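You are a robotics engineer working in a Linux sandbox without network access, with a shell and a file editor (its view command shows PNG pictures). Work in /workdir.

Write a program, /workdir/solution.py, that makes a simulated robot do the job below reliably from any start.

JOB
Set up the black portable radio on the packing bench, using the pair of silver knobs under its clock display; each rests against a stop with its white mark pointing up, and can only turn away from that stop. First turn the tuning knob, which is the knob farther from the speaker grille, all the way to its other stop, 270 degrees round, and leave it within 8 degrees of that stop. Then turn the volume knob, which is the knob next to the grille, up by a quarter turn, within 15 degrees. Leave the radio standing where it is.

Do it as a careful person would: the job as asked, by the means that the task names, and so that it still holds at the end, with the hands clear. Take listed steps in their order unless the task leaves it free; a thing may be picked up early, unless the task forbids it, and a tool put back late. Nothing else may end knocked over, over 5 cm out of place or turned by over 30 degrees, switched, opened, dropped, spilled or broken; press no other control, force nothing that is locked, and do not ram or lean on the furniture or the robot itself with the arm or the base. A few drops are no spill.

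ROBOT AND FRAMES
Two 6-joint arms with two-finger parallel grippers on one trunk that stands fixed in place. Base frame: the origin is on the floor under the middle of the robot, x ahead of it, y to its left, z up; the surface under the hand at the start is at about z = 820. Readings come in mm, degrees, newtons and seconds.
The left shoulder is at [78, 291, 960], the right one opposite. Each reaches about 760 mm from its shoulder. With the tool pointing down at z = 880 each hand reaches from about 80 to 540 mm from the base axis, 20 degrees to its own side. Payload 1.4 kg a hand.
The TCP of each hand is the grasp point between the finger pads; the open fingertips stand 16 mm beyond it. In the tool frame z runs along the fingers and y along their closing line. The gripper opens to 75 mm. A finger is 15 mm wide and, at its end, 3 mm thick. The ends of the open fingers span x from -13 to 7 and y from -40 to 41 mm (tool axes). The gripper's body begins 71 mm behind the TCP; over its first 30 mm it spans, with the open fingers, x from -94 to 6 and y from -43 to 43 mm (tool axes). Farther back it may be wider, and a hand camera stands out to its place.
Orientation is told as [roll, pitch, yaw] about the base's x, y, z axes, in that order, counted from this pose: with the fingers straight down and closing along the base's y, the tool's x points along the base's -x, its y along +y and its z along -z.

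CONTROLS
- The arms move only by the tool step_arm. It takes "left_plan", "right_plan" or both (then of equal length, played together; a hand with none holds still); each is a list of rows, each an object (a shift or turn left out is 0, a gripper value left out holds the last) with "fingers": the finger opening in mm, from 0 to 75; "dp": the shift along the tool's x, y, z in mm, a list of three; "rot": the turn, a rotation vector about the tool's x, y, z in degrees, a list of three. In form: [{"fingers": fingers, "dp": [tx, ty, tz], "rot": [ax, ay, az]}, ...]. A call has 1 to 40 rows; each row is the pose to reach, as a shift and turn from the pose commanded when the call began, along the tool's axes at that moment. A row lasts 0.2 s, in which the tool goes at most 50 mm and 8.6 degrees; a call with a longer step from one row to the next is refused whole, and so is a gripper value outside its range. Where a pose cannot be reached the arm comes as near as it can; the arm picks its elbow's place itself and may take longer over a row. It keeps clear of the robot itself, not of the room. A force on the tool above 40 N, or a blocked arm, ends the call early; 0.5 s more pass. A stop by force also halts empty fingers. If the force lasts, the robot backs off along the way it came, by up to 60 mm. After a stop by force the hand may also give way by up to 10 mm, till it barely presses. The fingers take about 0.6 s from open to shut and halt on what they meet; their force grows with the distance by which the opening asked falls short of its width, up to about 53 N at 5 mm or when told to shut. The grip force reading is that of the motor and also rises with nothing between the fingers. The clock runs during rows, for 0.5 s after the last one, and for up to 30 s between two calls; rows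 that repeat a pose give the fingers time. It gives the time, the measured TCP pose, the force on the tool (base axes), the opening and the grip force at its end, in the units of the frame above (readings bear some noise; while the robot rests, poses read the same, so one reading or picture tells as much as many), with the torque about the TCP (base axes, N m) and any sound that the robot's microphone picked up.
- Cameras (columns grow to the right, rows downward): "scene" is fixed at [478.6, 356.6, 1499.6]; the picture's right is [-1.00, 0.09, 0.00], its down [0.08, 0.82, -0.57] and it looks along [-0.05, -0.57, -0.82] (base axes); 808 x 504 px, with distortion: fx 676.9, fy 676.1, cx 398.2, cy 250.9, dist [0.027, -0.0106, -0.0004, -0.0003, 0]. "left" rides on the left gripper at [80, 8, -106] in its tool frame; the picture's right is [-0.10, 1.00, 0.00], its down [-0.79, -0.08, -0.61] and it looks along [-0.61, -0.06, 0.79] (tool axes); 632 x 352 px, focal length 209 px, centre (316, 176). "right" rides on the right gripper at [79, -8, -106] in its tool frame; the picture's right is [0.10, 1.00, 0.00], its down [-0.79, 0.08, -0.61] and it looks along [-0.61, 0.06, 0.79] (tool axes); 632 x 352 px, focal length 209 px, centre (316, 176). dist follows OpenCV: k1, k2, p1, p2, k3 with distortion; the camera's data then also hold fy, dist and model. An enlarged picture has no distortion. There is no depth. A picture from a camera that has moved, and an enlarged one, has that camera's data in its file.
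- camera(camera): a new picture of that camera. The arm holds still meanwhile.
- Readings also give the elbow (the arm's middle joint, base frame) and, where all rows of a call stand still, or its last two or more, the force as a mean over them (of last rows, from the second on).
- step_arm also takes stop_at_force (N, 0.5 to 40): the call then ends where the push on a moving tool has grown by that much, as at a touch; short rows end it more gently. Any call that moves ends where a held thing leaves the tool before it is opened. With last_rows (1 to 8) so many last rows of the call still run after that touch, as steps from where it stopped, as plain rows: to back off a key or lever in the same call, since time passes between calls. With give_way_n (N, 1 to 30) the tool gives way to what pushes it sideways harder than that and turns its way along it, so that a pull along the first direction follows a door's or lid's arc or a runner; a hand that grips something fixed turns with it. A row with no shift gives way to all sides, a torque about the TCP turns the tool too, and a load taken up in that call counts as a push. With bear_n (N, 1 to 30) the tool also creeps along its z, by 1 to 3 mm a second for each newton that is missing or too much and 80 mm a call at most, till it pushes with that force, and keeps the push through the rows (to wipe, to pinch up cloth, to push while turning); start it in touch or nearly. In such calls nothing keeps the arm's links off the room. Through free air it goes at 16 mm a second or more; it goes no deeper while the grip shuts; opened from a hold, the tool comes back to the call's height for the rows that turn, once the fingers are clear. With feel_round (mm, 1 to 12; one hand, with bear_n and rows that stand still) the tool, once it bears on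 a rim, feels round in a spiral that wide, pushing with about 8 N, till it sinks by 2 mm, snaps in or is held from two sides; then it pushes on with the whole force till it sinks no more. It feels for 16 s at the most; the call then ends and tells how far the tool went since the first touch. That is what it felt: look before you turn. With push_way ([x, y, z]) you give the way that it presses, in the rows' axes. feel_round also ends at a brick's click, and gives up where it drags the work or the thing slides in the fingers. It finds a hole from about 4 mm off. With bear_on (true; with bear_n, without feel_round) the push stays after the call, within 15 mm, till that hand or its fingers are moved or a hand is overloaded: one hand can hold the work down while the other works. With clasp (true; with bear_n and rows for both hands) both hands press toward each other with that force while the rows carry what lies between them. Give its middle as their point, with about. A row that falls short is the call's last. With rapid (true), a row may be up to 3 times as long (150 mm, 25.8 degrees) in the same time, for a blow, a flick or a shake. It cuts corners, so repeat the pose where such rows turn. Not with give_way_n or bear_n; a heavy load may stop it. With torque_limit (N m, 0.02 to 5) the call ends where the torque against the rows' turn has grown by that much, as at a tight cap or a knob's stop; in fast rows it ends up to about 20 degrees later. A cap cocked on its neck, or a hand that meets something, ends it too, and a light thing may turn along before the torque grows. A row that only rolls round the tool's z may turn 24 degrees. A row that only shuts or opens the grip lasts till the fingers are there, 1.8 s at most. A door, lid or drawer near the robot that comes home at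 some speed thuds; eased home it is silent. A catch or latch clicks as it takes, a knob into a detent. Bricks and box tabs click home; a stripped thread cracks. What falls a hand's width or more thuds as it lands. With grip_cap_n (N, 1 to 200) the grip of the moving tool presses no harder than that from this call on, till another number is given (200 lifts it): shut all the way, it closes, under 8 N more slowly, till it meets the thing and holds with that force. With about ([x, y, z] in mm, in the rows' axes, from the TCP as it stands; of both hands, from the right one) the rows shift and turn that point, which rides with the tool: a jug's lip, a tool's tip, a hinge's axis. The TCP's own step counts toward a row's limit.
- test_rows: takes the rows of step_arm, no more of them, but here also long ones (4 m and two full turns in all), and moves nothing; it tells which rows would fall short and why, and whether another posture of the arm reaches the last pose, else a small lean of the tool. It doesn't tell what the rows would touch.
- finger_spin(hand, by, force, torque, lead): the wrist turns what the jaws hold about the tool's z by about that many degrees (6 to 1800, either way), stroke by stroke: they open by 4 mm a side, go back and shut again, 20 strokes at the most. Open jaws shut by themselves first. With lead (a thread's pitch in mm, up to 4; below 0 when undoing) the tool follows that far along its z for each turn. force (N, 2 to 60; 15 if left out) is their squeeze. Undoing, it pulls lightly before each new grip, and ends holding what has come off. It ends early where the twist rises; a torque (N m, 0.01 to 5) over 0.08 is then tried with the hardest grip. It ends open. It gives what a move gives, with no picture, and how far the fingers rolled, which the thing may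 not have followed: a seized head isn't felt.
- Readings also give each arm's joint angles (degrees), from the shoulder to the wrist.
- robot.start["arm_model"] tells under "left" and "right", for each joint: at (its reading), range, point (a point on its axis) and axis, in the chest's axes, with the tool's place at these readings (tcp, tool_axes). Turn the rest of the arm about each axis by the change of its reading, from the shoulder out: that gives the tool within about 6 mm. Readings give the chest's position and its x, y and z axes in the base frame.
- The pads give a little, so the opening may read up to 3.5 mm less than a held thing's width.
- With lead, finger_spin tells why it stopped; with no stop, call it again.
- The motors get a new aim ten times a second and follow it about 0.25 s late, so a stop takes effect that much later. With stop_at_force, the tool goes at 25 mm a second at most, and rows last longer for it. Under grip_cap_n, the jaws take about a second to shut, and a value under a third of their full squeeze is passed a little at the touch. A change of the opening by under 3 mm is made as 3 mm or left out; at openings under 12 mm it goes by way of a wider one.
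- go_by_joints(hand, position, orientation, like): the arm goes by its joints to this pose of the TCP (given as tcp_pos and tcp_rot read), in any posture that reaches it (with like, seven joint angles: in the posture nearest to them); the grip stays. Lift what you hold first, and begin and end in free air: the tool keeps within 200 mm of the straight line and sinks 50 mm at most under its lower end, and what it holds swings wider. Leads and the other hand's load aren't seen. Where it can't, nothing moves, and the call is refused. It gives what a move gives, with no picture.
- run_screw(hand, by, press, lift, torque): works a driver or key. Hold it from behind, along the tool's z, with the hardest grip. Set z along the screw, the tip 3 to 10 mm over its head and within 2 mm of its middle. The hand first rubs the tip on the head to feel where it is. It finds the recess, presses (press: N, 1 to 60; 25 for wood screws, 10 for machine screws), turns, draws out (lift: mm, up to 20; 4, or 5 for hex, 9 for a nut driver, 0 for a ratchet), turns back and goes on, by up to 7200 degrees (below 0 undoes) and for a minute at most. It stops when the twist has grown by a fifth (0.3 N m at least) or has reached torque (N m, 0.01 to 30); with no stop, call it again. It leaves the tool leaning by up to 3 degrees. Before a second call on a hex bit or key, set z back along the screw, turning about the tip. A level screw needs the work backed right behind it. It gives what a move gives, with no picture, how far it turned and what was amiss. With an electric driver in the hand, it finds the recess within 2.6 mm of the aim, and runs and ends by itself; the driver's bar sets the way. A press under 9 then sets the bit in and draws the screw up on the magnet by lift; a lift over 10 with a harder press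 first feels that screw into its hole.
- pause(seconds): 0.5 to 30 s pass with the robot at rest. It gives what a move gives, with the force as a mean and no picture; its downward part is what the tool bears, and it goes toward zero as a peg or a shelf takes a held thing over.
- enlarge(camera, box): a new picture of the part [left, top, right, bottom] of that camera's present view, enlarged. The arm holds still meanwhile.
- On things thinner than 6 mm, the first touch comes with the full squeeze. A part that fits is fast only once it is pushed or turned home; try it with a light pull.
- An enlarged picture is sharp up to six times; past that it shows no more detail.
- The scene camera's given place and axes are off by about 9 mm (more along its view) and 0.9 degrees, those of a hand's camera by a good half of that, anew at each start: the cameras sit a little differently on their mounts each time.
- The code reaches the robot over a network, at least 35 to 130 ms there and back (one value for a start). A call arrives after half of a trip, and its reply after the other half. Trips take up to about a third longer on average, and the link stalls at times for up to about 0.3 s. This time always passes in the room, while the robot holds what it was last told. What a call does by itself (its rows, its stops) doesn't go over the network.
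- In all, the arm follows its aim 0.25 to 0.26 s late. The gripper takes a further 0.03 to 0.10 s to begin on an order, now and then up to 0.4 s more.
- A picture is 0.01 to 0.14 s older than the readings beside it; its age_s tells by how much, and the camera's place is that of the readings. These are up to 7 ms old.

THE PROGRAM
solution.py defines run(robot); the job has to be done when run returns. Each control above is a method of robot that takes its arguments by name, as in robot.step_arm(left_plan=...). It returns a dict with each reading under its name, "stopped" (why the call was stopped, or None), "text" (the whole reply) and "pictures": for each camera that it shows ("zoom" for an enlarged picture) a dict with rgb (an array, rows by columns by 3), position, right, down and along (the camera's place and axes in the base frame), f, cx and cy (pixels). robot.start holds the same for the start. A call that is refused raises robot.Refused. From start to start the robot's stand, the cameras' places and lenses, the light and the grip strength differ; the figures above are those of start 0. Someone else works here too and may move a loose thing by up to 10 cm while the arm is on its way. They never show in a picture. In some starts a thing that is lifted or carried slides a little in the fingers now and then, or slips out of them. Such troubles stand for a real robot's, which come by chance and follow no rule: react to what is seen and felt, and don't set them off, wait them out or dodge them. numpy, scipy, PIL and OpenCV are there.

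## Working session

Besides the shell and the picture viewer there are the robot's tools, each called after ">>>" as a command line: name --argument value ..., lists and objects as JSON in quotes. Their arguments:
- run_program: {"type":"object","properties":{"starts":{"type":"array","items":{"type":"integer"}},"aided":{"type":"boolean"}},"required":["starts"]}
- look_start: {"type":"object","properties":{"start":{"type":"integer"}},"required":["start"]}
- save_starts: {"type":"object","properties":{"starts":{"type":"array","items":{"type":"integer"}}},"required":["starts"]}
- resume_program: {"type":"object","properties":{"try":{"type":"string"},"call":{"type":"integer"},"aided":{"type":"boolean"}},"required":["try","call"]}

Start 0 reads:
time: 0.0
left_tcp_pos: [294.9, 155.2, 987.1]
left_tcp_rot: [-0.4, 0.1, 0.1]
left_force: [-0.4, 0.6, 0.3]
left_ft_torque: [-0.04, -0.03, -0.02]
left_width: 75.0
left_grip_force: 0.2
left_joint angles: [27.2, 9.1, 0.0, 93.2, 77.6, 89.6, 27.3]
left_elbow: [115.0, 271.8, 1220.8]
right_tcp_pos: [312.2, -110.4, 987.4]
right_tcp_rot: [-0.3, 0.6, 0.4]
right_force: [0.2, 0.2, -0.1]
right_ft_torque: [0.02, 0.01, 0.0]
right_width: 75.0
right_grip_force: 0.1
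right_joint angles: [32.6, 18.3, 0.0, 81.7, 80.6, 89.9, 32.3]
right_elbow: [147.1, -244.0, 1211.0]
chest position: [-0.2, -0.1, 960.1]
chest axes: [[1.0, 0.0004, 0.0], [-0.0004, 1.0, 0.0], [0.0, 0.0, 1.0]]
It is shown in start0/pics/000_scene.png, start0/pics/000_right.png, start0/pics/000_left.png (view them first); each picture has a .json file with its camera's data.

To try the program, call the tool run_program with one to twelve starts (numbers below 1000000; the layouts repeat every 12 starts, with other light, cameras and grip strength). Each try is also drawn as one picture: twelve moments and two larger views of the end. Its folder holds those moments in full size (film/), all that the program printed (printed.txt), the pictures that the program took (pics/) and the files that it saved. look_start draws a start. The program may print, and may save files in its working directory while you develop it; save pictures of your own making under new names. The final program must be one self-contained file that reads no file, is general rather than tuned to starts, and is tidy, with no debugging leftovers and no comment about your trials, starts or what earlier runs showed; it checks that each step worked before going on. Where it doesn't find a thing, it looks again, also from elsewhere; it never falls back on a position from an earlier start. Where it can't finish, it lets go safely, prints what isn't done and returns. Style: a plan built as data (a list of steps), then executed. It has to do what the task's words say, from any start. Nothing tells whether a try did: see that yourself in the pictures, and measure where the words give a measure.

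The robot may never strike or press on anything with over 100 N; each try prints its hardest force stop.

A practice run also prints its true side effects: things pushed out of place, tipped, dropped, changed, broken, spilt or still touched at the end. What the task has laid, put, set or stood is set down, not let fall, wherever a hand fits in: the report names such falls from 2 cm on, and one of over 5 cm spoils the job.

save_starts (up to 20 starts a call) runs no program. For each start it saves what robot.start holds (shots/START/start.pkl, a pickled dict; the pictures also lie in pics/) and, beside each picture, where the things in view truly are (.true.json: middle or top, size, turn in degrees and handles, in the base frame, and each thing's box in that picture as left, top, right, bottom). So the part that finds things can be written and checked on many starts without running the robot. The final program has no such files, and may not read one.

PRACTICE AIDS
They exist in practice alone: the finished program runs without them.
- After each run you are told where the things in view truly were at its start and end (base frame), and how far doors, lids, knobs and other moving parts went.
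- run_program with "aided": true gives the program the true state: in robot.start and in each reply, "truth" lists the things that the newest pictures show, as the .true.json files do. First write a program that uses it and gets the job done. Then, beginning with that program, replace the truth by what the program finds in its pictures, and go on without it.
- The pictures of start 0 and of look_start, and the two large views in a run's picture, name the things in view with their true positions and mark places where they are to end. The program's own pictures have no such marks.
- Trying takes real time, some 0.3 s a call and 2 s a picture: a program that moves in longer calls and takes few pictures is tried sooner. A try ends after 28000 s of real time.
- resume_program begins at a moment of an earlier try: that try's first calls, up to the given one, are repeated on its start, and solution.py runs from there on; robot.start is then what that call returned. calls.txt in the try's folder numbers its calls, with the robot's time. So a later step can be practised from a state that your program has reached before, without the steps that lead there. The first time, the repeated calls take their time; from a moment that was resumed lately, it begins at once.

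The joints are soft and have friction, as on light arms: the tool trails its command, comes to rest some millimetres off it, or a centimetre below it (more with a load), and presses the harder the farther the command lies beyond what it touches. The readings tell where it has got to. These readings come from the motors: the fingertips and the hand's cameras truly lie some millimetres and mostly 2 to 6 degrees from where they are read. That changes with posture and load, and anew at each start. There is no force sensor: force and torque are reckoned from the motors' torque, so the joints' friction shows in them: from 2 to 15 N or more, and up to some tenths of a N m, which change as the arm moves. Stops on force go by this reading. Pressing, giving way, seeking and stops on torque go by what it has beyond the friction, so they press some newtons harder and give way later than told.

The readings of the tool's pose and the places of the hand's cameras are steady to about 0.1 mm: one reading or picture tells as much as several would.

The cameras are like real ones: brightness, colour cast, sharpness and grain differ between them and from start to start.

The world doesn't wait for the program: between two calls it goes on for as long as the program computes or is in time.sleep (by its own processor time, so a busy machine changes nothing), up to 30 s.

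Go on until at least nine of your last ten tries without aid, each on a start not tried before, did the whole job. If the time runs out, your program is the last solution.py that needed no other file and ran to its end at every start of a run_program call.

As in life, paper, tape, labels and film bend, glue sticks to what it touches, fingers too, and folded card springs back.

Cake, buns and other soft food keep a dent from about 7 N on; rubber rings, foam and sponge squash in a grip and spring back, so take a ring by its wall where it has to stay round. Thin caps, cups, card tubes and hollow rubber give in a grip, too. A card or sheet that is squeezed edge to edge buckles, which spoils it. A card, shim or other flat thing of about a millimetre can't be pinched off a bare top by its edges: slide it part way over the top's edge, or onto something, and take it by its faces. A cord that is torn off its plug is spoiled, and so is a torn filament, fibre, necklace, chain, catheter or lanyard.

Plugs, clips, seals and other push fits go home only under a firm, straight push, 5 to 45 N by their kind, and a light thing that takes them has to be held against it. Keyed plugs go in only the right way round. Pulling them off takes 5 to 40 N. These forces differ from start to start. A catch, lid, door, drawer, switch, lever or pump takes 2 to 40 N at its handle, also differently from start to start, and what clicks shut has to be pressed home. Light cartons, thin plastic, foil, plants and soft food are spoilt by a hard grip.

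```bash
cd /workdir; ls -laR . | head -50; cat start0/pics/*.json; python3 -c "import cv2, numpy, scipy; print(cv2.__version__, numpy.__version__, scipy.__version__)"; nproc
```

```text
.:
total 16
drwxr-xr-x  4 agent agent 4096 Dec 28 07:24 .
drwxr-xr-x 22 root  root  4096 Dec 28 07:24 ..
drwxr-xr-x  2 agent agent 4096 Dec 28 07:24 pics
drwxr-xr-x  3 agent agent 4096 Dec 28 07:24 start0

./pics:
total 8
drwxr-xr-x 2 agent agent 4096 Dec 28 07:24 .
drwxr-xr-x 4 agent agent 4096 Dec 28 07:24 ..

./start0:
total 12
drwxr-xr-x 3 agent agent 4096 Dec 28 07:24 .
drwxr-xr-x 4 agent agent 4096 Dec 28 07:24 ..
drwxr-xr-x 2 agent agent 4096 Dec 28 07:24 pics

./start0/pics:
total 1224
drwxr-xr-x 2 agent agent   4096 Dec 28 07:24 .
drwxr-xr-x 3 agent agent   4096 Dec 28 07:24 ..
-rw-r--r-- 1 agent agent    197 Jan  1  1970 000_left.json
-rw-r--r-- 1 agent agent 304864 Jan  1  1970 000_left.png
-rw-r--r-- 1 agent agent    197 Jan  1  1970 000_right.json
-rw-r--r-- 1 agent agent 367482 Jan  1  1970 000_right.png
-rw-r--r-- 1 agent agent    273 Jan  1  1970 000_scene.json
-rw-r--r-- 1 agent agent 553770 Jan  1  1970 000_scene.png
{"position": [215.6, 162.6, 1093.0], "right": [0.0961, 0.9953, -0.0073], "down": [0.7872, -0.0714, 0.6125], "along": [0.609, -0.0646, -0.7905], "f": 209.2, "cx": 316.0, "cy": 176.0, "age_s": 0.036}{"position": [233.6, -119.5, 1093.7], "right": [-0.1044, 0.9946, -0.0049], "down": [0.7926, 0.0861, 0.6036], "along": [0.6007, 0.059, -0.7972], "f": 209.2, "cx": 316.0, "cy": 176.0, "age_s": 0.034}{"position": [478.6, 356.6, 1499.6], "right": [-0.9958, 0.0919, 0.0], "down": [0.0752, 0.8154, -0.574], "along": [-0.0527, -0.5716, -0.8189], "f": 676.9, "cx": 398.2, "cy": 250.9, "fy": 676.1, "dist": [0.027, -0.0106, -0.0004, -0.0003, 0], "model": "radial", "age_s": 0.04}4.12.0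 2.3.5 1.16.1
2
```

View /workdir/start0/pics/000_scene.png

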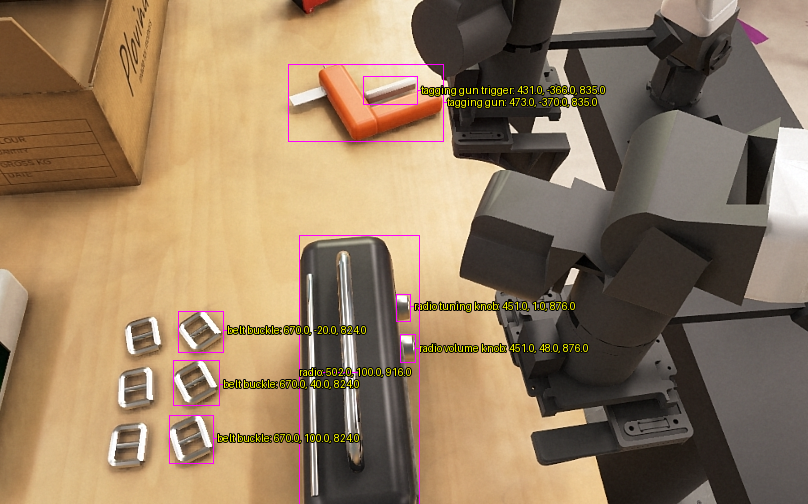

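View /workdir/start0/pics/000_right.png

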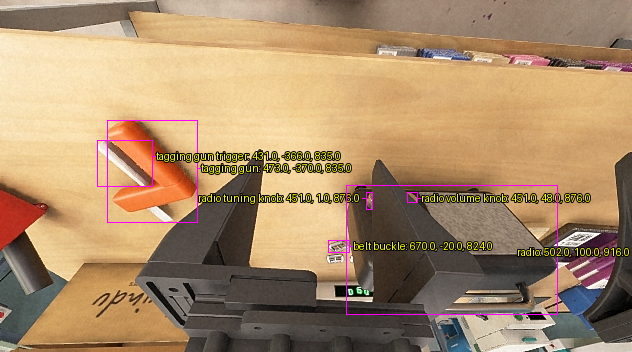

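View /workdir/start0/pics/000_left.png

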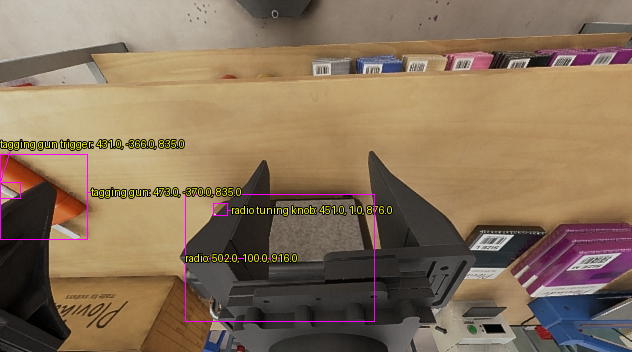

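>>> save_starts --starts '[0,1,2,3,4,5,6,7,8,9,10,11,12,13,14,15,16,17,18,19]'

```text
shots/0: start.pkl, pics/000_scene.true.json, pics/000_right.true.json, pics/000_left.true.json
shots/1: start.pkl, pics/000_scene.true.json, pics/000_right.true.json, pics/000_left.true.json
shots/2: start.pkl, pics/000_scene.true.json, pics/000_right.true.json, pics/000_left.true.json
shots/3: start.pkl, pics/000_scene.true.json, pics/000_right.true.json, pics/000_left.true.json
shots/4: start.pkl, pics/000_scene.true.json, pics/000_right.true.json, pics/000_left.true.json
shots/5: start.pkl, pics/000_scene.true.json, pics/000_right.true.json, pics/000_left.true.json
shots/6: start.pkl, pics/000_scene.true.json, pics/000_right.true.json, pics/000_left.true.json
shots/7: start.pkl, pics/000_scene.true.json, pics/000_right.true.json, pics/000_left.true.json
shots/8: start.pkl, pics/000_scene.true.json, pics/000_right.true.json, pics/000_left.true.json
shots/9: start.pkl, pics/000_scene.true.json, pics/000_right.true.json, pics/000_left.true.json
shots/10: start.pkl, pics/000_scene.true.json, pics/000_right.true.json, pics/000_left.true.json
shots/11: start.pkl, pics/000_scene.true.json, pics/000_right.true.json, pics/000_left.true.json
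shots/12: start.pkl, pics/000_scene.true.json, pics/000_right.true.json, pics/000_left.true.json
shots/13: start.pkl, pics/000_scene.true.json, pics/000_right.true.json, pics/000_left.true.json
shots/14: start.pkl, pics/000_scene.true.json, pics/000_right.true.json, pics/000_left.true.json
shots/15: start.pkl, pics/000_scene.true.json, pics/000_right.true.json, pics/000_left.true.json
shots/16: start.pkl, pics/000_scene.true.json, pics/000_right.true.json, pics/000_left.true.json
shots/17: start.pkl, pics/000_scene.true.json, pics/000_right.true.json, pics/000_left.true.json
shots/18: start.pkl, pics/000_scene.true.json, pics/000_right.true.json, pics/000_left.true.json
shots/19: start.pkl, pics/000_scene.true.json, pics/000_right.true.json, pics/000_left.true.json
```

```bash
cd /workdir; ls -R shots/0; cat shots/0/pics/000_scene.true.json; echo; python3 -c "
import pickle, json, numpy as np
s=pickle.load(open('shots/0/start.pkl','rb'))
for k,v in s.items():
    if k=='pictures':
        for c,p in v.items(): print(c,{a:(b.shape if a=='rgb' else b) for a,b in p.items()})
    else: print(k,repr(v))
for i in range(20):
    s=pickle.load(open(f'shots/{i}/start.pkl','rb'))
    t={}
    for c in ['scene','left','right']:
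        d=json.load(open(f'shots/{i}/pics/000_{c}.true.json'))
        print(i,c,d) if i==1 else None
"
```

```text
shots/0:
pics
start.pkl

shots/0/pics:
000_left.json
000_left.png
000_left.true.json
000_right.json
000_right.png
000_right.true.json
000_scene.json
000_scene.png
000_scene.true.json
{"time_s": 0.0, "things": [{"name": "radio tuning knob", "centre": [451.0, 1.0, 876.0], "handles": [[449.0, 1.0, 876.0]], "moves": "turns", "axis": [1.0, 0.0, 0.0], "pivot": [459.0, 1.0, 876.0], "now": 0.0, "shut_open": [0.0, 270.0], "box": [396, 294, 410, 321]}, {"name": "radio volume knob", "centre": [451.0, 48.0, 876.0], "handles": [[449.0, 48.0, 876.0]], "moves": "turns", "axis": [1.0, 0.0, 0.0], "pivot": [459.0, 48.0, 876.0], "now": 0.0, "shut_open": [0.0, 270.0], "box": [400, 334, 415, 362]}, {"name": "radio", "centre": [502.0, 100.0, 916.0], "size": [260.0, 86.0, 192.0], "yaw": -90.0, "tilt": 0, "foot_top_z": [820.0, 1012.0], "handles": [[502.0, 100.0, 1004.0]], "box": [299, 235, 419, 508]}, {"name": "tagging gun", "centre": [473.0, -370.0, 835.0], "size": [155.0, 185.0, 30.0], "yaw": -70.0, "tilt": 0, "foot_top_z": [820.0, 850.0], "handles": [[407.0, -329.0, 835.0]], "box": [288, 64, 443, 141]}, {"name": "tagging gun trigger", "centre": [431.0, -366.0, 835.0], "handles": [[424.0, -376.0, 835.0]], "moves": "slides", "axis": [-0.34, 0.94, 0.0], "now": -0.0, "shut_open": [0.0, 14.0], "box": [363, 76, 417, 104]}, {"name": "belt buckle", "centre": [670.0, -20.0, 824.0], "size": [44.0, 36.0, 8.0], "yaw": -55.0, "tilt": 0, "foot_top_z": [820.0, 828.0], "box": [178, 311, 223, 352]}, {"name": "belt buckle", "centre": [670.0, 100.0, 824.0], "size": [44.0, 36.0, 8.0], "yaw": -69.0, "tilt": 0, "foot_top_z": [820.0, 828.0], "box": [169, 415, 213, 463]}, {"name": "belt buckle", "centre":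 [670.0, 40.0, 824.0], "size": [44.0, 36.0, 8.0], "yaw": -62.0, "tilt": 0, "foot_top_z": [820.0, 828.0], "box": [173, 360, 219, 405]}]}
stopped None
text 'time: 0.0\nleft_tcp_pos: [294.9, 155.2, 987.1]\nleft_tcp_rot: [-0.4, 0.1, 0.1]\nleft_force: [-0.4, 0.6, 0.3]\nleft_ft_torque: [-0.04, -0.03, -0.02]\nleft_width: 75.0\nleft_grip_force: 0.2\nleft_joint angles: [27.2, 9.1, 0.0, 93.2, 77.6, 89.6, 27.3]\nleft_elbow: [115.0, 271.8, 1220.8]\nright_tcp_pos: [312.2, -110.4, 987.4]\nright_tcp_rot: [-0.3, 0.6, 0.4]\nright_force: [0.2, 0.2, -0.1]\nright_ft_torque: [0.02, 0.01, 0.0]\nright_width: 75.0\nright_grip_force: 0.1\nright_joint angles: [32.6, 18.3, 0.0, 81.7, 80.6, 89.9, 32.3]\nright_elbow: [147.1, -244.0, 1211.0]\nchest position: [-0.2, -0.1, 960.1]\nchest axes: [[1.0, 0.0004, 0.0], [-0.0004, 1.0, 0.0], [0.0, 0.0, 1.0]]'
time 0.0
left_tcp_pos [294.9, 155.2, 987.1]
left_tcp_rot [-0.4, 0.1, 0.1]
left_force [-0.4, 0.6, 0.3]
left_ft_torque [-0.04, -0.03, -0.02]
left_width 75.0
left_grip_force 0.2
left_joint angles [27.2, 9.1, 0.0, 93.2, 77.6, 89.6, 27.3]
left_elbow [115.0, 271.8, 1220.8]
right_tcp_pos [312.2, -110.4, 987.4]
right_tcp_rot [-0.3, 0.6, 0.4]
right_force [0.2, 0.2, -0.1]
right_ft_torque [0.02, 0.01, 0.0]
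right_width 75.0
right_grip_force 0.1
right_joint angles [32.6, 18.3, 0.0, 81.7, 80.6, 89.9, 32.3]
right_elbow [147.1, -244.0, 1211.0]
chest position [-0.2, -0.1, 960.1]
chest axes [[1.0, 0.0004, 0.0], [-0.0004, 1.0, 0.0], [0.0, 0.0, 1.0]]
scene {'position': array([ 478.6,  356.6, 1499.6]), 'right': array([-0.9958,  0.0919,  0.    ]), 'down': array([ 0.0752,  0.8154, -0.574 ]), 'along': array([-0.0527, -0.5716, -0.8189]), 'f': 676.9, 'cx': 398.2, 'cy': 250.9, 'fy': 676.1, 'dist': array([ 0.027 , -0.0106, -0.0004, -0.0003,  0.    ]), 'model': 'radial', 'age_s': 0.04, 'rgb': (504, 808, 3)}
right {'position': array([ 233.6, -119.5, 1093.7]), 'right': array([-0.1044,  0.9946, -0.0049]), 'down': array([0.7926, 0.0861, 0.6036]), 'along': array([ 0.6007,  0.059 , -0.7972]), 'f': 209.2, 'cx': 316.0, 'cy': 176.0, 'age_s': 0.034, 'rgb': (352, 632, 3)}
left {'position': array([ 215.6,  162.6, 1093. ]), 'right': array([ 0.0961,  0.9953, -0.0073]), 'down': array([ 0.7872, -0.0714,  0.6125]), 'along': array([ 0.609 , -0.0646, -0.7905]), 'f': 209.2, 'cx': 316.0, 'cy': 176.0, 'age_s': 0.036, 'rgb': (352, 632, 3)}
arm_model {'left': {'at': [27.23, 9.09, 0.0, 93.15, 77.63, 89.62, 27.29], 'range': [[-148.0, 173.0], [-88.0, 118.0], [0.0, 0.0], [2.0, 175.0], [-88.0, 88.0], [2.0, 178.0], [-118.0, 118.0]], 'point': [[60.0, 300.0, -40.9], [77.8, 290.8, 0.0], [77.8, 290.8, 0.0], [114.9, 271.7, 260.7], [339.1, 156.4, 267.3], [374.3, 138.2, 193.4], [339.2, 156.1, 158.0]], 'axis': [[0.0, 0.0, -1.0], [0.4576, 0.8892, 0.0], [0.0, 0.0, 0.0], [0.4576, 0.8892, 0.0], [0.4576, 0.8892, 0.0], [0.8892, -0.4576, 0.0021], [0.0012, 0.0068, 1.0]], 'slides': [False, False, False, False, False, False, False], 'tcp': [295.0, 155.1, 27.1], 'tool_axes': [[-1.0, -0.001, 0.0012], [-0.001, 1.0, -0.0068], [-0.0012, -0.0068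, -1.0]]}, 'right': {'at': [32.62, 18.31, 0.0, 81.74, 80.65, 89.94, 32.28], 'range': [[-148.0, 173.0], [-88.0, 118.0], [0.0, 0.0], [2.0, 175.0], [-88.0, 88.0], [2.0, 178.0], [-118.0, 118.0]], 'point': [[60.0, -300.0, -40.9], [76.8, -289.2, 0.0], [76.8, -289.2, 0.0], [146.7, -244.5, 250.6], [358.7, -108.8, 267.0], [391.2, -88.0, 192.5], [357.6, -109.5, 157.7]], 'axis': [[0.0, 0.0, 1.0], [-0.5391, 0.8422, 0.0], [0.0, 0.0, 0.0], [-0.5391, 0.8422, 0.0], [-0.5391, 0.8422, 0.0], [-0.8422, -0.5391, 0.0121], [-0.0108, -0.0057, -0.9999]], 'slides': [False, False, False, False, False, False, False], 'tcp': [312.2, -110.5, 27.2], 'tool_axes': [[-0.9999, -0.0061, 0.0108], [-0.0061, 1.0, -0.0056], [-0.0108, -0.0057, -0.9999]]}}
1 scene {'time_s': 0.0, 'things': [{'name': 'radio tuning knob', 'centre': [401.0, -49.0, 876.0], 'handles': [[399.0, -49.0, 876.0]], 'moves': 'turns', 'axis': [1.0, 0.0, 0.0], 'pivot': [409.0, -49.0, 876.0], 'now': 0.0, 'shut_open': [0.0, 270.0], 'box': [476, 317, 488, 338]}, {'name': 'radio volume knob', 'centre': [401.0, -2.0, 876.0], 'handles': [[399.0, -2.0, 876.0]], 'moves': 'turns', 'axis': [1.0, 0.0, 0.0], 'pivot': [409.0, -2.0, 876.0], 'now': 0.0, 'shut_open': [0.0, 270.0], 'box': [479, 299, 490, 318]}, {'name': 'radio', 'centre': [452.0, 50.0, 916.0], 'size': [260.0, 86.0, 192.0], 'yaw': -90.0, 'tilt': 0, 'foot_top_z': [820.0, 1012.0], 'handles': [[452.0, 50.0, 1004.0]], 'box': [487, 193, 556, 370]}, {'name': 'tagging gun', 'centre': [422.0, -420.0, 835.0], 'size': [155.0, 185.0, 30.0], 'yaw': -70.0, 'tilt': 0, 'foot_top_z': [820.0, 850.0], 'handles': [[357.0, -379.0, 835.0]]}, {'name': 'tagging gun trigger', 'centre': [380.0, -416.0, 835.0], 'handles': [[374.0, -426.0, 835.0]], 'moves': 'slides', 'axis': [-0.34, 0.94, 0.0], 'now': -0.0, 'shut_open':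 [0.0, 14.0]}, {'name': 'belt buckle', 'centre': [620.0, -70.0, 824.0], 'size': [44.0, 36.0, 8.0], 'yaw': -55.0, 'tilt': 0, 'foot_top_z': [820.0, 828.0], 'box': [617, 370, 654, 396]}, {'name': 'belt buckle', 'centre': [620.0, 50.0, 824.0], 'size': [44.0, 36.0, 8.0], 'yaw': -69.0, 'tilt': 0, 'foot_top_z': [820.0, 828.0], 'box': [611, 321, 642, 341]}, {'name': 'belt buckle', 'centre': [620.0, -10.0, 824.0], 'size': [44.0, 36.0, 8.0], 'yaw': -62.0, 'tilt': 0, 'foot_top_z': [820.0, 828.0], 'box': [614, 344, 648, 367]}, {'name': 'belt pack', 'centre': [620.0, 310.0, 831.0], 'size': [140.0, 200.0, 22.0], 'yaw': -85.0, 'tilt': 0, 'foot_top_z': [820.0, 842.0], 'box': [556, 219, 678, 269]}, {'name': 'belt buckle', 'centre': [680.0, -70.0, 824.0], 'size': [44.0, 36.0, 8.0], 'yaw': -76.0, 'tilt': 0, 'foot_top_z': [820.0, 828.0], 'box': [664, 376, 699, 401]}, {'name': 'belt buckle', 'centre': [680.0, 50.0, 824.0], 'size': [44.0, 36.0, 8.0], 'yaw': -90.0, 'tilt': 0, 'foot_top_z': [820.0, 828.0], 'box': [655, 324, 682, 345]}, {'name': 'belt buckle', 'centre': [680.0, -10.0, 824.0], 'size': [44.0, 36.0, 8.0], 'yaw': -83.0, 'tilt': 0, 'foot_top_z': [820.0, 828.0], 'box': [659, 349, 690, 371]}]}
1 left {'time_s': 0.0, 'things': [{'name': 'radio tuning knob', 'centre': [401.0, -49.0, 876.0], 'handles': [[399.0, -49.0, 876.0]], 'moves': 'turns', 'axis': [1.0, 0.0, 0.0], 'pivot': [409.0, -49.0, 876.0], 'now': 0.0, 'shut_open': [0.0, 270.0], 'box': [187, 185, 212, 206]}, {'name': 'radio volume knob', 'centre': [401.0, -2.0, 876.0], 'handles': [[399.0, -2.0, 876.0]], 'moves': 'turns', 'axis': [1.0, 0.0, 0.0], 'pivot': [409.0, -2.0, 876.0], 'now': 0.0, 'shut_open': [0.0, 270.0], 'box': [219, 180, 236, 195]}, {'name': 'radio', 'centre': [452.0, 50.0, 916.0], 'size': [260.0, 86.0, 192.0], 'yaw':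 -90.0, 'tilt': 0, 'foot_top_z': [820.0, 1012.0], 'handles': [[452.0, 50.0, 1004.0]], 'box': [153, 162, 378, 316]}, {'name': 'tagging gun', 'centre': [422.0, -420.0, 835.0], 'size': [155.0, 185.0, 30.0], 'yaw': -70.0, 'tilt': 0, 'foot_top_z': [820.0, 850.0], 'handles': [[357.0, -379.0, 835.0]], 'box': [0, 172, 76, 249]}, {'name': 'tagging gun trigger', 'centre': [380.0, -416.0, 835.0], 'handles': [[374.0, -426.0, 835.0]], 'moves': 'slides', 'axis': [-0.34, 0.94, 0.0], 'now': -0.0, 'shut_open': [0.0, 14.0], 'box': [0, 202, 9, 211]}, {'name': 'belt buckle', 'centre': [620.0, -70.0, 824.0], 'size': [44.0, 36.0, 8.0], 'yaw': -55.0, 'tilt': 0, 'foot_top_z': [820.0, 828.0]}, {'name': 'belt buckle', 'centre': [620.0, 50.0, 824.0], 'size': [44.0, 36.0, 8.0], 'yaw': -69.0, 'tilt': 0, 'foot_top_z': [820.0, 828.0]}, {'name': 'belt buckle', 'centre': [620.0, -10.0, 824.0], 'size': [44.0, 36.0, 8.0], 'yaw': -62.0, 'tilt': 0, 'foot_top_z': [820.0, 828.0]}, {'name': 'belt pack', 'centre': [620.0, 310.0, 831.0], 'size': [140.0, 200.0, 22.0], 'yaw': -85.0, 'tilt': 0, 'foot_top_z': [820.0, 842.0], 'box': [434, 188, 474, 225]}, {'name': 'belt buckle', 'centre': [680.0, -70.0, 824.0], 'size': [44.0, 36.0, 8.0], 'yaw': -76.0, 'tilt': 0, 'foot_top_z': [820.0, 828.0]}, {'name': 'belt buckle', 'centre': [680.0, 50.0, 824.0], 'size': [44.0, 36.0, 8.0], 'yaw': -90.0, 'tilt': 0, 'foot_top_z': [820.0, 828.0]}, {'name': 'belt buckle', 'centre': [680.0, -10.0, 824.0], 'size': [44.0, 36.0, 8.0], 'yaw': -83.0, 'tilt': 0, 'foot_top_z': [820.0, 828.0]}]}
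1 right {'time_s': 0.0, 'things': [{'name': 'radio tuning knob', 'centre': [401.0, -49.0, 876.0], 'handles': [[399.0, -49.0, 876.0]], 'moves': 'turns', 'axis': [1.0, 0.0, 0.0], 'pivot': [409.0, -49.0, 876.0], 'now': 0.0, 'shut_open': [0.0, 270.0], 'box': [346, 173, 363, 193]}, {'name': 'radio volume knob', 'centre': [401.0, -2.0, 876.0], 'handles': [[399.0, -2.0, 876.0]], 'moves': 'turns', 'axis': [1.0, 0.0, 0.0], 'pivot': [409.0, -2.0, 876.0], 'now': 0.0, 'shut_open': [0.0, 270.0], 'box': [383, 176, 400, 192]}, {'name': 'radio', 'centre': [452.0, 50.0, 916.0], 'size': [260.0, 86.0, 192.0], 'yaw': -90.0, 'tilt': 0, 'foot_top_z': [820.0, 1012.0], 'handles': [[452.0, 50.0, 1004.0]], 'box': [325, 171, 548, 308]}, {'name': 'tagging gun', 'centre': [422.0, -420.0, 835.0], 'size': [155.0, 185.0, 30.0], 'yaw': -70.0, 'tilt': 0, 'foot_top_z': [820.0, 850.0], 'handles': [[357.0, -379.0, 835.0]], 'box': [52, 74, 162, 204]}, {'name': 'tagging gun trigger', 'centre': [380.0, -416.0, 835.0], 'handles': [[374.0, -426.0, 835.0]], 'moves': 'slides', 'axis': [-0.34, 0.94, 0.0], 'now': -0.0, 'shut_open': [0.0, 14.0], 'box': [43, 97, 109, 157]}, {'name': 'belt buckle', 'centre': [620.0, -70.0, 824.0], 'size': [44.0, 36.0, 8.0], 'yaw': -55.0, 'tilt': 0, 'foot_top_z': [820.0, 828.0], 'box': [308, 236, 329, 250]}, {'name': 'belt buckle', 'centre': [620.0, 50.0, 824.0], 'size': [44.0, 36.0, 8.0], 'yaw': -69.0, 'tilt': 0, 'foot_top_z': [820.0, 828.0]}, {'name': 'belt buckle', 'centre': [620.0, -10.0, 824.0], 'size': [44.0, 36.0, 8.0], 'yaw': -62.0, 'tilt': 0, 'foot_top_z': [820.0, 828.0]}, {'name': 'belt pack', 'centre': [620.0, 310.0, 831.0], 'size': [140.0, 200.0, 22.0], 'yaw': -85.0, 'tilt': 0, 'foot_top_z': [820.0, 842.0], 'box': [520, 223, 537, 236]}, {'name': 'belt buckle', 'centre': [680.0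, -70.0, 824.0], 'size': [44.0, 36.0, 8.0], 'yaw': -76.0, 'tilt': 0, 'foot_top_z': [820.0, 828.0], 'box': [306, 253, 325, 264]}, {'name': 'belt buckle', 'centre': [680.0, 50.0, 824.0], 'size': [44.0, 36.0, 8.0], 'yaw': -90.0, 'tilt': 0, 'foot_top_z': [820.0, 828.0]}, {'name': 'belt buckle', 'centre': [680.0, -10.0, 824.0], 'size': [44.0, 36.0, 8.0], 'yaw': -83.0, 'tilt': 0, 'foot_top_z': [820.0, 828.0]}]}
```

```bash
cd /workdir; mkdir -p dev; cat > dev/mont.py <<'E'
import pickle, numpy as np, cv2, sys
def load(i): return pickle.load(open(f'/workdir/shots/{i}/start.pkl','rb'))
if __name__=='__main__':
    for g in range(2):
        ims=[load(i)['pictures']['scene']['rgb'] for i in range(g*6,g*6+6)]
        ims=[cv2.putText(np.ascontiguousarray(im),str(g*6+k),(10,30),0,1,(255,0,0),2) for k,im in enumerate(ims)]
        m=np.vstack([np.hstack(ims[k:k+2]) for k in (0,2,4)])
        cv2.imwrite(f'/workdir/dev/m{g}.png',m[...,::-1])
E
python3 dev/mont.py
```

```text
(no output)
```

View /workdir/dev/m0.png

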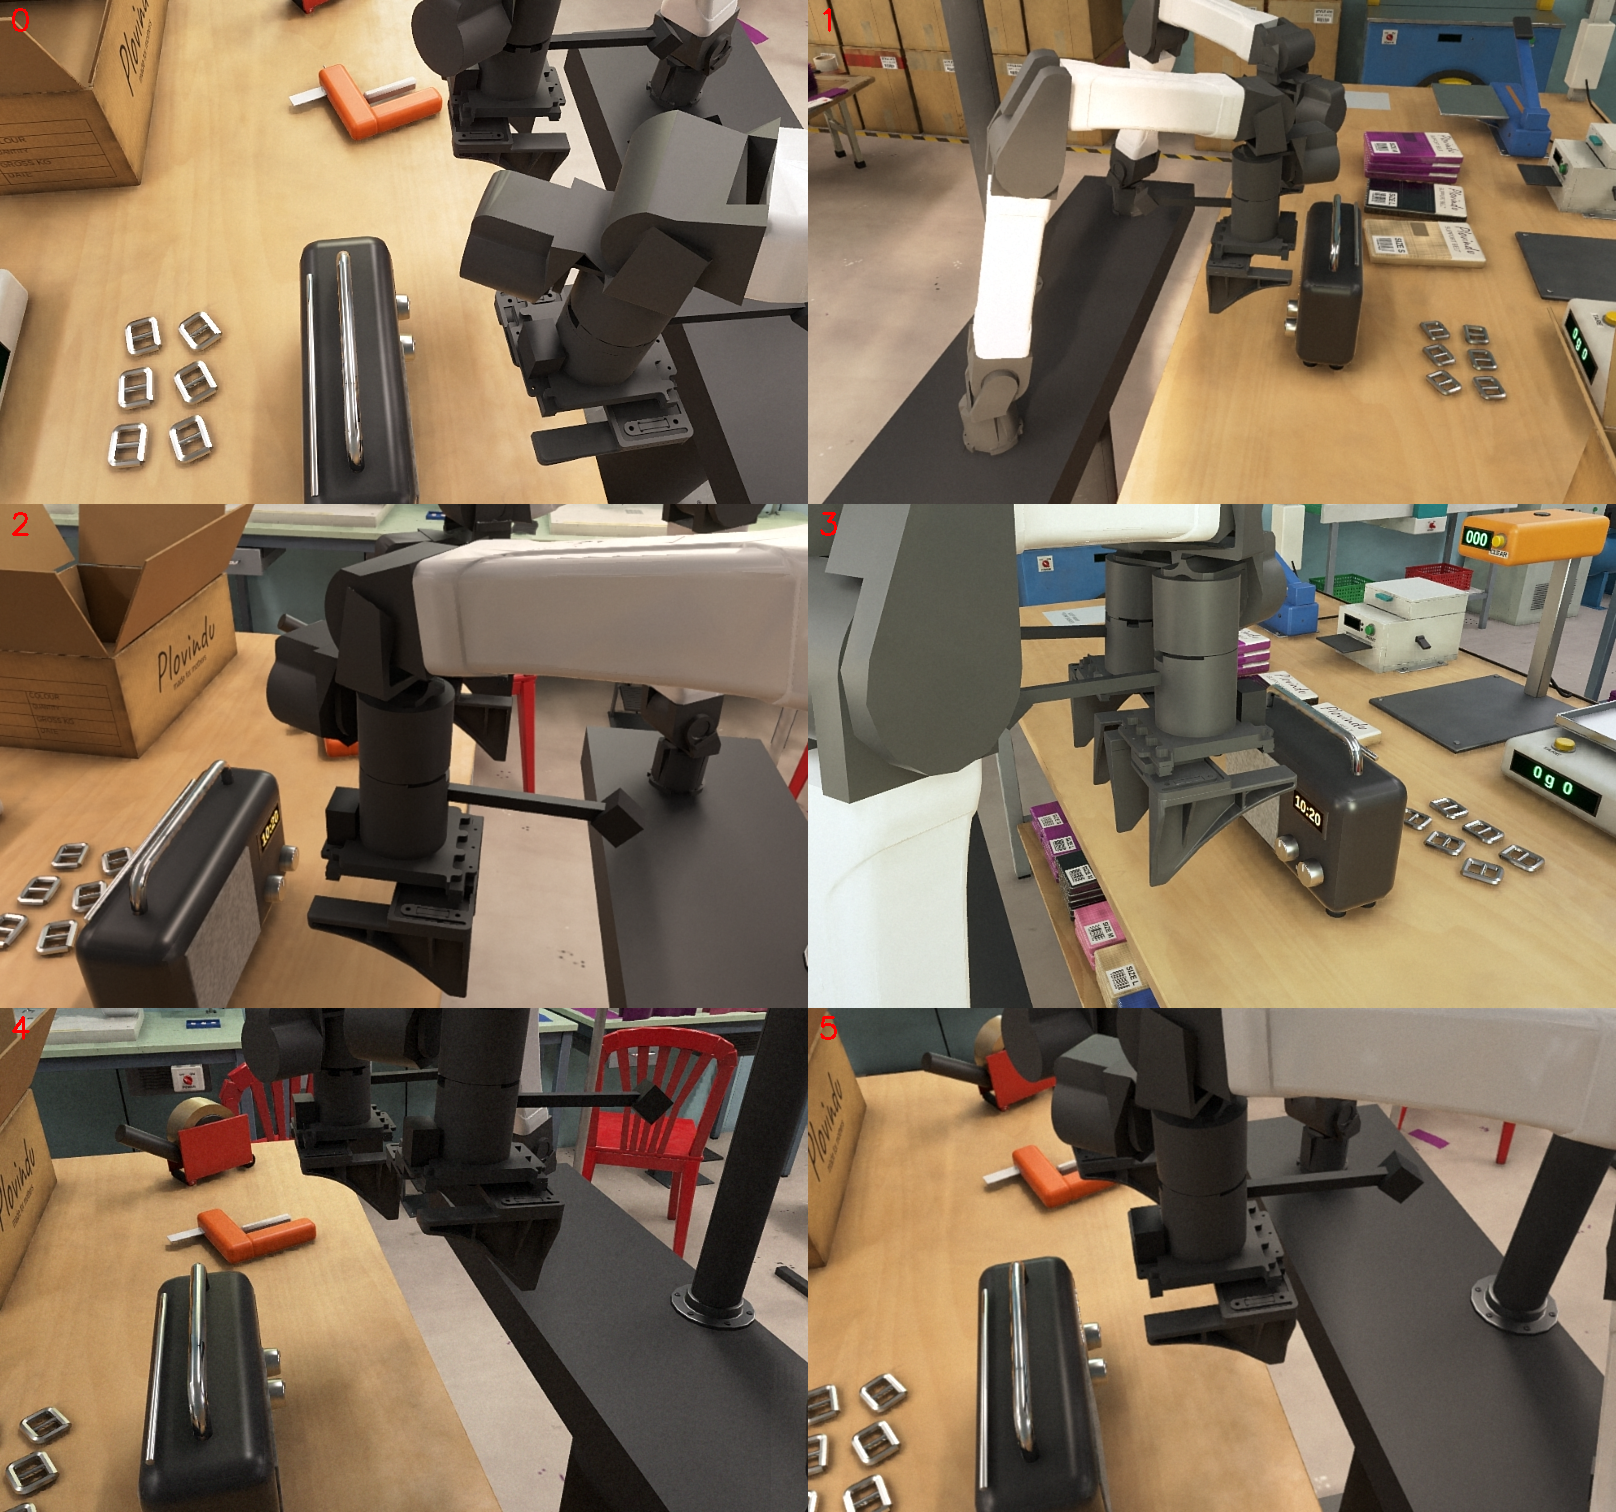

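View /workdir/dev/m1.png

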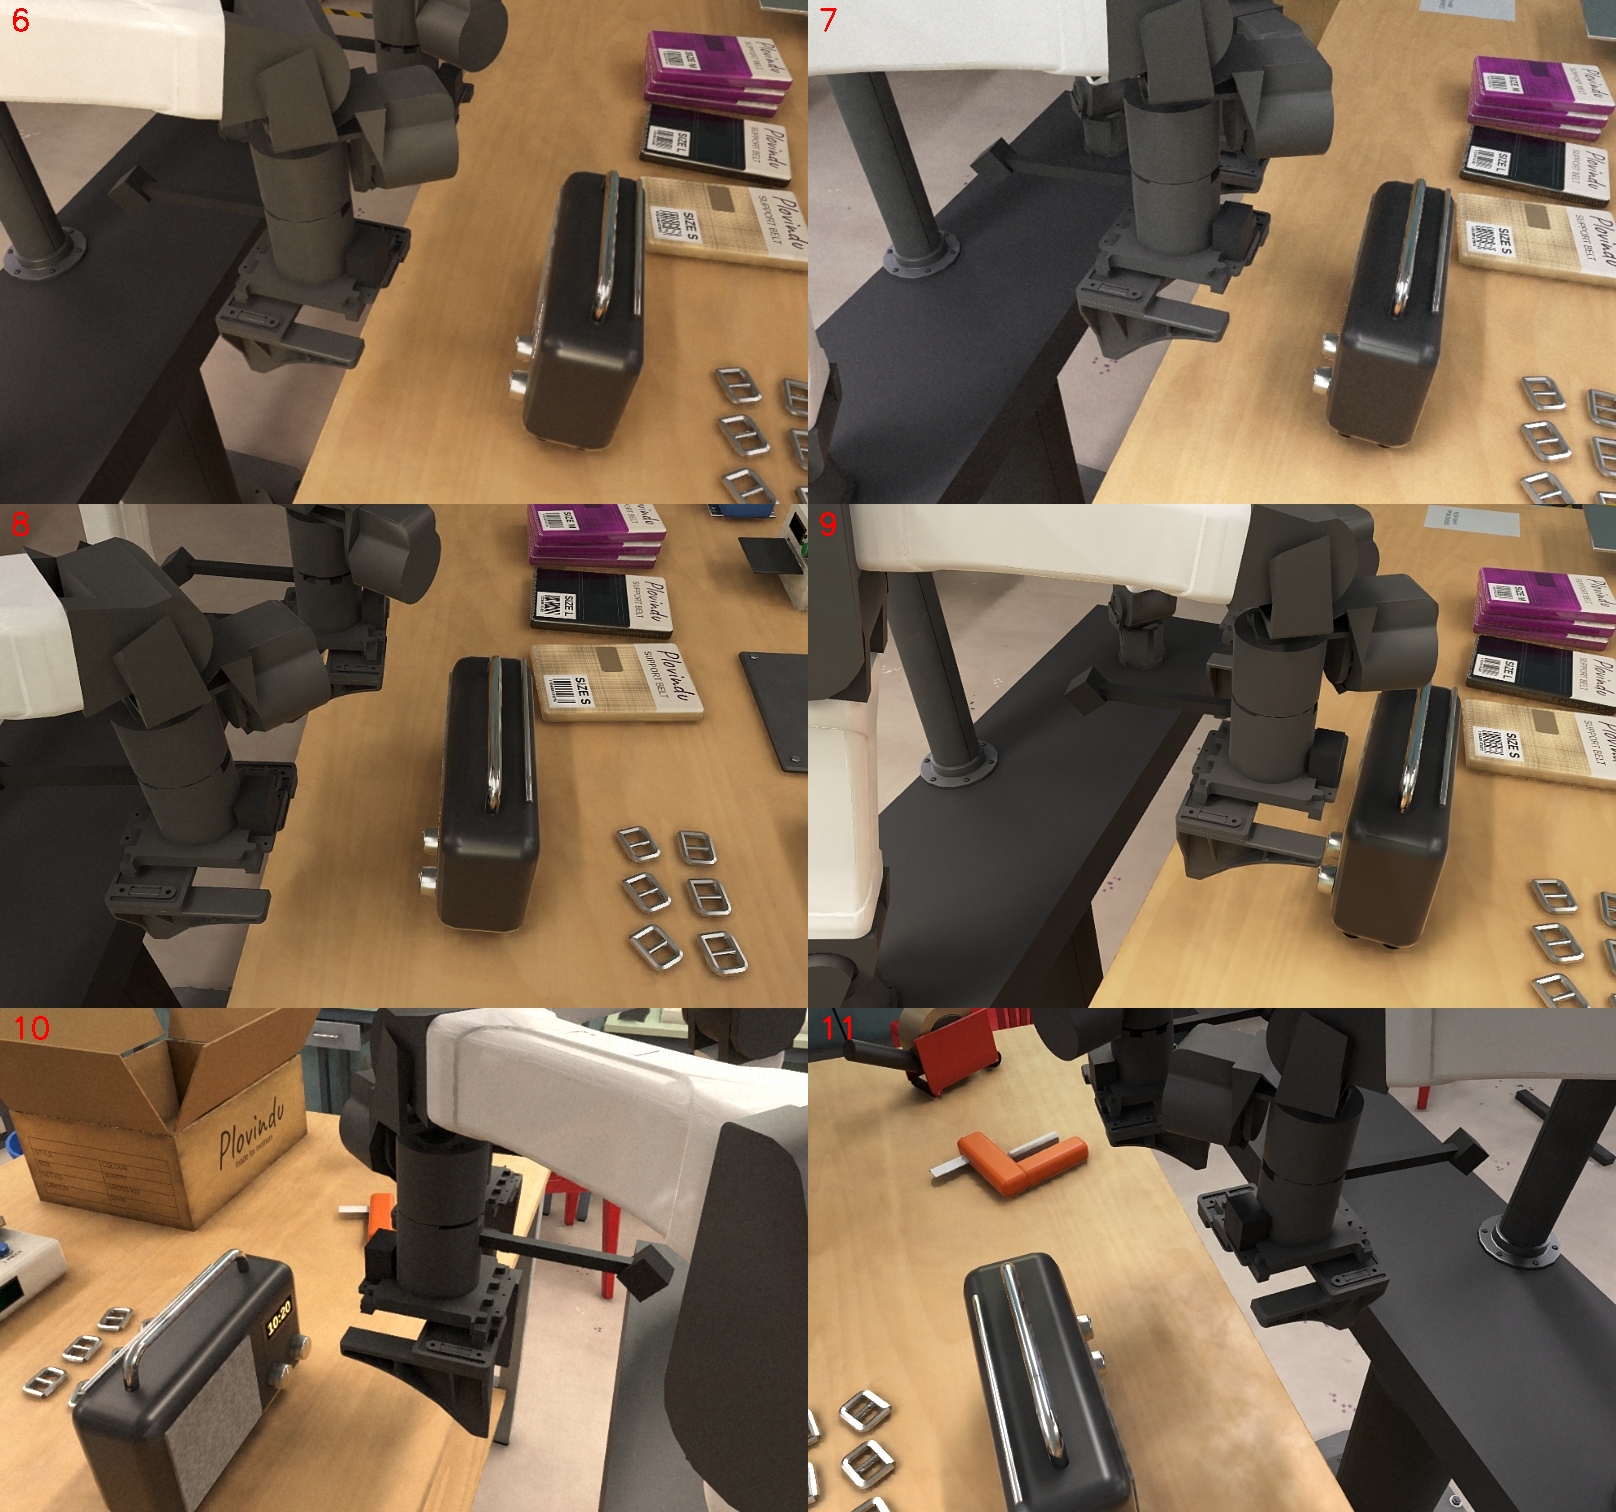

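```bash
cd /workdir; python3 -c "
import pickle, json, numpy as np
for i in range(20):
    s=pickle.load(open(f'shots/{i}/start.pkl','rb'))
    t={}
    for c in ['scene','left','right']:
        d=json.load(open(f'shots/{i}/pics/000_{c}.true.json'))
        for th in d['things']: t[th['name']]=th
    r=t.get('radio',{});a=t.get('radio tuning knob',{});b=t.get('radio volume knob',{})
    print(i,r.get('centre'),r.get('size'),r.get('yaw'),'|',a.get('centre'),a.get('axis'),a.get('shut_open'),b.get('centre'),b.get('axis'),b.get('shut_open'), s['left_tcp_pos'],s['right_tcp_pos'],s['pictures']['scene']['position'], s['pictures']['left']['f'])
"
```

```text
0 [502.0, 100.0, 916.0] [260.0, 86.0, 192.0] -90.0 | [451.0, 1.0, 876.0] [1.0, 0.0, 0.0] [0.0, 270.0] [451.0, 48.0, 876.0] [1.0, 0.0, 0.0] [0.0, 270.0] [294.9, 155.2, 987.1] [312.2, -110.4, 987.4] [ 478.6  356.6 1499.6] 209.2
1 [452.0, 50.0, 916.0] [260.0, 86.0, 192.0] -90.0 | [401.0, -49.0, 876.0] [1.0, 0.0, 0.0] [0.0, 270.0] [401.0, -2.0, 876.0] [1.0, 0.0, 0.0] [0.0, 270.0] [309.9, 126.6, 987.4] [308.9, -123.6, 987.6] [ 421.  -831.2 1476.2] 209.2
2 [552.0, 50.0, 916.0] [260.0, 86.0, 192.0] -90.0 | [501.0, -49.0, 876.0] [1.0, 0.0, 0.0] [0.0, 270.0] [501.0, -2.0, 876.0] [1.0, 0.0, 0.0] [0.0, 270.0] [304.0, 134.7, 987.6] [287.5, -168.8, 987.0] [ 293.2  487.9 1348.2] 209.2
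3 [502.0, 50.0, 916.0] [260.0, 86.0, 192.0] -90.0 | [451.0, -49.0, 876.0] [1.0, 0.0, 0.0] [0.0, 270.0] [451.0, -2.0, 876.0] [1.0, 0.0, 0.0] [0.0, 270.0] [264.4, 69.9, 989.4] [253.4, -103.0, 1014.1] [ 135.5 -511.4 1312.4] 209.2
4 [502.0, 100.0, 916.0] [260.0, 86.0, 192.0] -90.0 | [451.0, 1.0, 876.0] [1.0, 0.0, 0.0] [0.0, 270.0] [451.0, 48.0, 876.0] [1.0, 0.0, 0.0] [0.0, 270.0] [254.8, 98.9, 1029.9] [308.0, -125.6, 987.3] [ 452.1  521.8 1295.4] 209.2
5 [452.0, 50.0, 916.0] [260.0, 86.0, 192.0] -90.0 | [401.0, -49.0, 876.0] [1.0, 0.0, 0.0] [0.0, 270.0] [401.0, -2.0, 876.0] [1.0, 0.0, 0.0] [0.0, 270.0] [263.4, 69.5, 1008.4] [304.2, -144.7, 990.3] [ 387.1  425.9 1399.7] 209.2
6 [552.0, 50.0, 916.0] [260.0, 86.0, 192.0] -90.0 | [501.0, -49.0, 876.0] [1.0, 0.0, 0.0] [0.0, 270.0] [501.0, -2.0, 876.0] [1.0, 0.0, 0.0] [0.0, 270.0] [311.5, 118.4, 987.0] [305.2, -127.1, 986.8] [ 493.4 -456.8 1408.7] 209.2
7 [502.0, 50.0, 916.0] [260.0, 86.0, 192.0] -90.0 | [451.0, -49.0, 876.0] [1.0, 0.0, 0.0] [0.0, 270.0] [451.0, -2.0, 876.0] [1.0, 0.0, 0.0] [0.0, 270.0] [264.7, 69.8, 987.7] [301.2, -144.9, 1021.3] [ 485.2 -476.5 1403. ] 209.2
8 [502.0, 100.0, 916.0] [260.0, 86.0, 192.0] -90.0 | [451.0, 1.0, 876.0] [1.0, 0.0, 0.0] [0.0, 270.0] [451.0, 48.0, 876.0] [1.0, 0.0, 0.0] [0.0, 270.0] [301.7, 141.9, 987.8] [260.4, -84.7, 986.6] [ 487.5 -370.  1442.3] 209.2
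9 [452.0, 50.0, 916.0] [260.0, 86.0, 192.0] -90.0 | [401.0, -49.0, 876.0] [1.0, 0.0, 0.0] [0.0, 270.0] [401.0, -2.0, 876.0] [1.0, 0.0, 0.0] [0.0, 270.0] [262.4, 78.7, 987.1] [309.9, -125.5, 987.3] [ 429.1 -491.3 1371.5] 209.2
10 [552.0, 50.0, 916.0] [260.0, 86.0, 192.0] -90.0 | [501.0, -49.0, 876.0] [1.0, 0.0, 0.0] [0.0, 270.0] [501.0, -2.0, 876.0] [1.0, 0.0, 0.0] [0.0, 270.0] [262.5, 76.8, 1021.0] [306.5, -128.9, 987.1] [ 207.8  438.7 1374.5] 209.2
11 [502.0, 50.0, 916.0] [260.0, 86.0, 192.0] -90.0 | [451.0, -49.0, 876.0] [1.0, 0.0, 0.0] [0.0, 270.0] [451.0, -2.0, 876.0] [1.0, 0.0, 0.0] [0.0, 270.0] [263.1, 75.8, 986.8] [289.9, -165.8, 987.0] [ 489.7  376.2 1421.5] 209.2
12 [502.0, 100.0, 916.0] [260.0, 86.0, 192.0] -90.0 | [451.0, 1.0, 876.0] [1.0, 0.0, 0.0] [0.0, 270.0] [451.0, 48.0, 876.0] [1.0, 0.0, 0.0] [0.0, 270.0] [305.2, 132.9, 987.5] [310.8, -112.7, 988.3] [ 427.5 -449.5 1396.4] 209.2
13 [452.0, 50.0, 916.0] [260.0, 86.0, 192.0] -90.0 | [401.0, -49.0, 876.0] [1.0, 0.0, 0.0] [0.0, 270.0] [401.0, -2.0, 876.0] [1.0, 0.0, 0.0] [0.0, 270.0] [310.1, 126.1, 987.4] [251.1, -104.3, 1030.6] [ 325.  -453.9 1412.7] 209.2
14 [552.0, 50.0, 916.0] [260.0, 86.0, 192.0] -90.0 | [501.0, -49.0, 876.0] [1.0, 0.0, 0.0] [0.0, 270.0] [501.0, -2.0, 876.0] [1.0, 0.0, 0.0] [0.0, 270.0] [310.1, 127.5, 987.2] [291.5, -162.7, 987.1] [ 461.2  496.3 1334.1] 209.2
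15 [502.0, 50.0, 916.0] [260.0, 86.0, 192.0] -90.0 | [451.0, -49.0, 876.0] [1.0, 0.0, 0.0] [0.0, 270.0] [451.0, -2.0, 876.0] [1.0, 0.0, 0.0] [0.0, 270.0] [306.9, 134.2, 989.0] [287.6, -168.3, 1012.9] [ 458.5  459.9 1377.1] 209.2
16 [502.0, 100.0, 916.0] [260.0, 86.0, 192.0] -90.0 | [451.0, 1.0, 876.0] [1.0, 0.0, 0.0] [0.0, 270.0] [451.0, 48.0, 876.0] [1.0, 0.0, 0.0] [0.0, 270.0] [293.8, 159.1, 987.1] [309.8, -134.1, 990.6] [ 334.9 -457.8 1404.6] 209.2
17 [452.0, 50.0, 916.0] [260.0, 86.0, 192.0] -90.0 | [401.0, -49.0, 876.0] [1.0, 0.0, 0.0] [0.0, 270.0] [401.0, -2.0, 876.0] [1.0, 0.0, 0.0] [0.0, 270.0] [263.7, 66.9, 987.9] [287.6, -169.0, 986.7] [ 430.6  329.3 1470.1] 209.2
18 [552.0, 50.0, 916.0] [260.0, 86.0, 192.0] -90.0 | [501.0, -49.0, 876.0] [1.0, 0.0, 0.0] [0.0, 270.0] [501.0, -2.0, 876.0] [1.0, 0.0, 0.0] [0.0, 270.0] [309.3, 126.1, 986.6] [246.8, -112.3, 1022.0] [ 185.9 -444.3 1391.5] 209.2
19 [502.0, 50.0, 916.0] [260.0, 86.0, 192.0] -90.0 | [451.0, -49.0, 876.0] [1.0, 0.0, 0.0] [0.0, 270.0] [451.0, -2.0, 876.0] [1.0, 0.0, 0.0] [0.0, 270.0] [263.9, 72.8, 987.6] [310.3, -124.0, 987.3] [ 444.8  335.8 1488.6] 209.2
```

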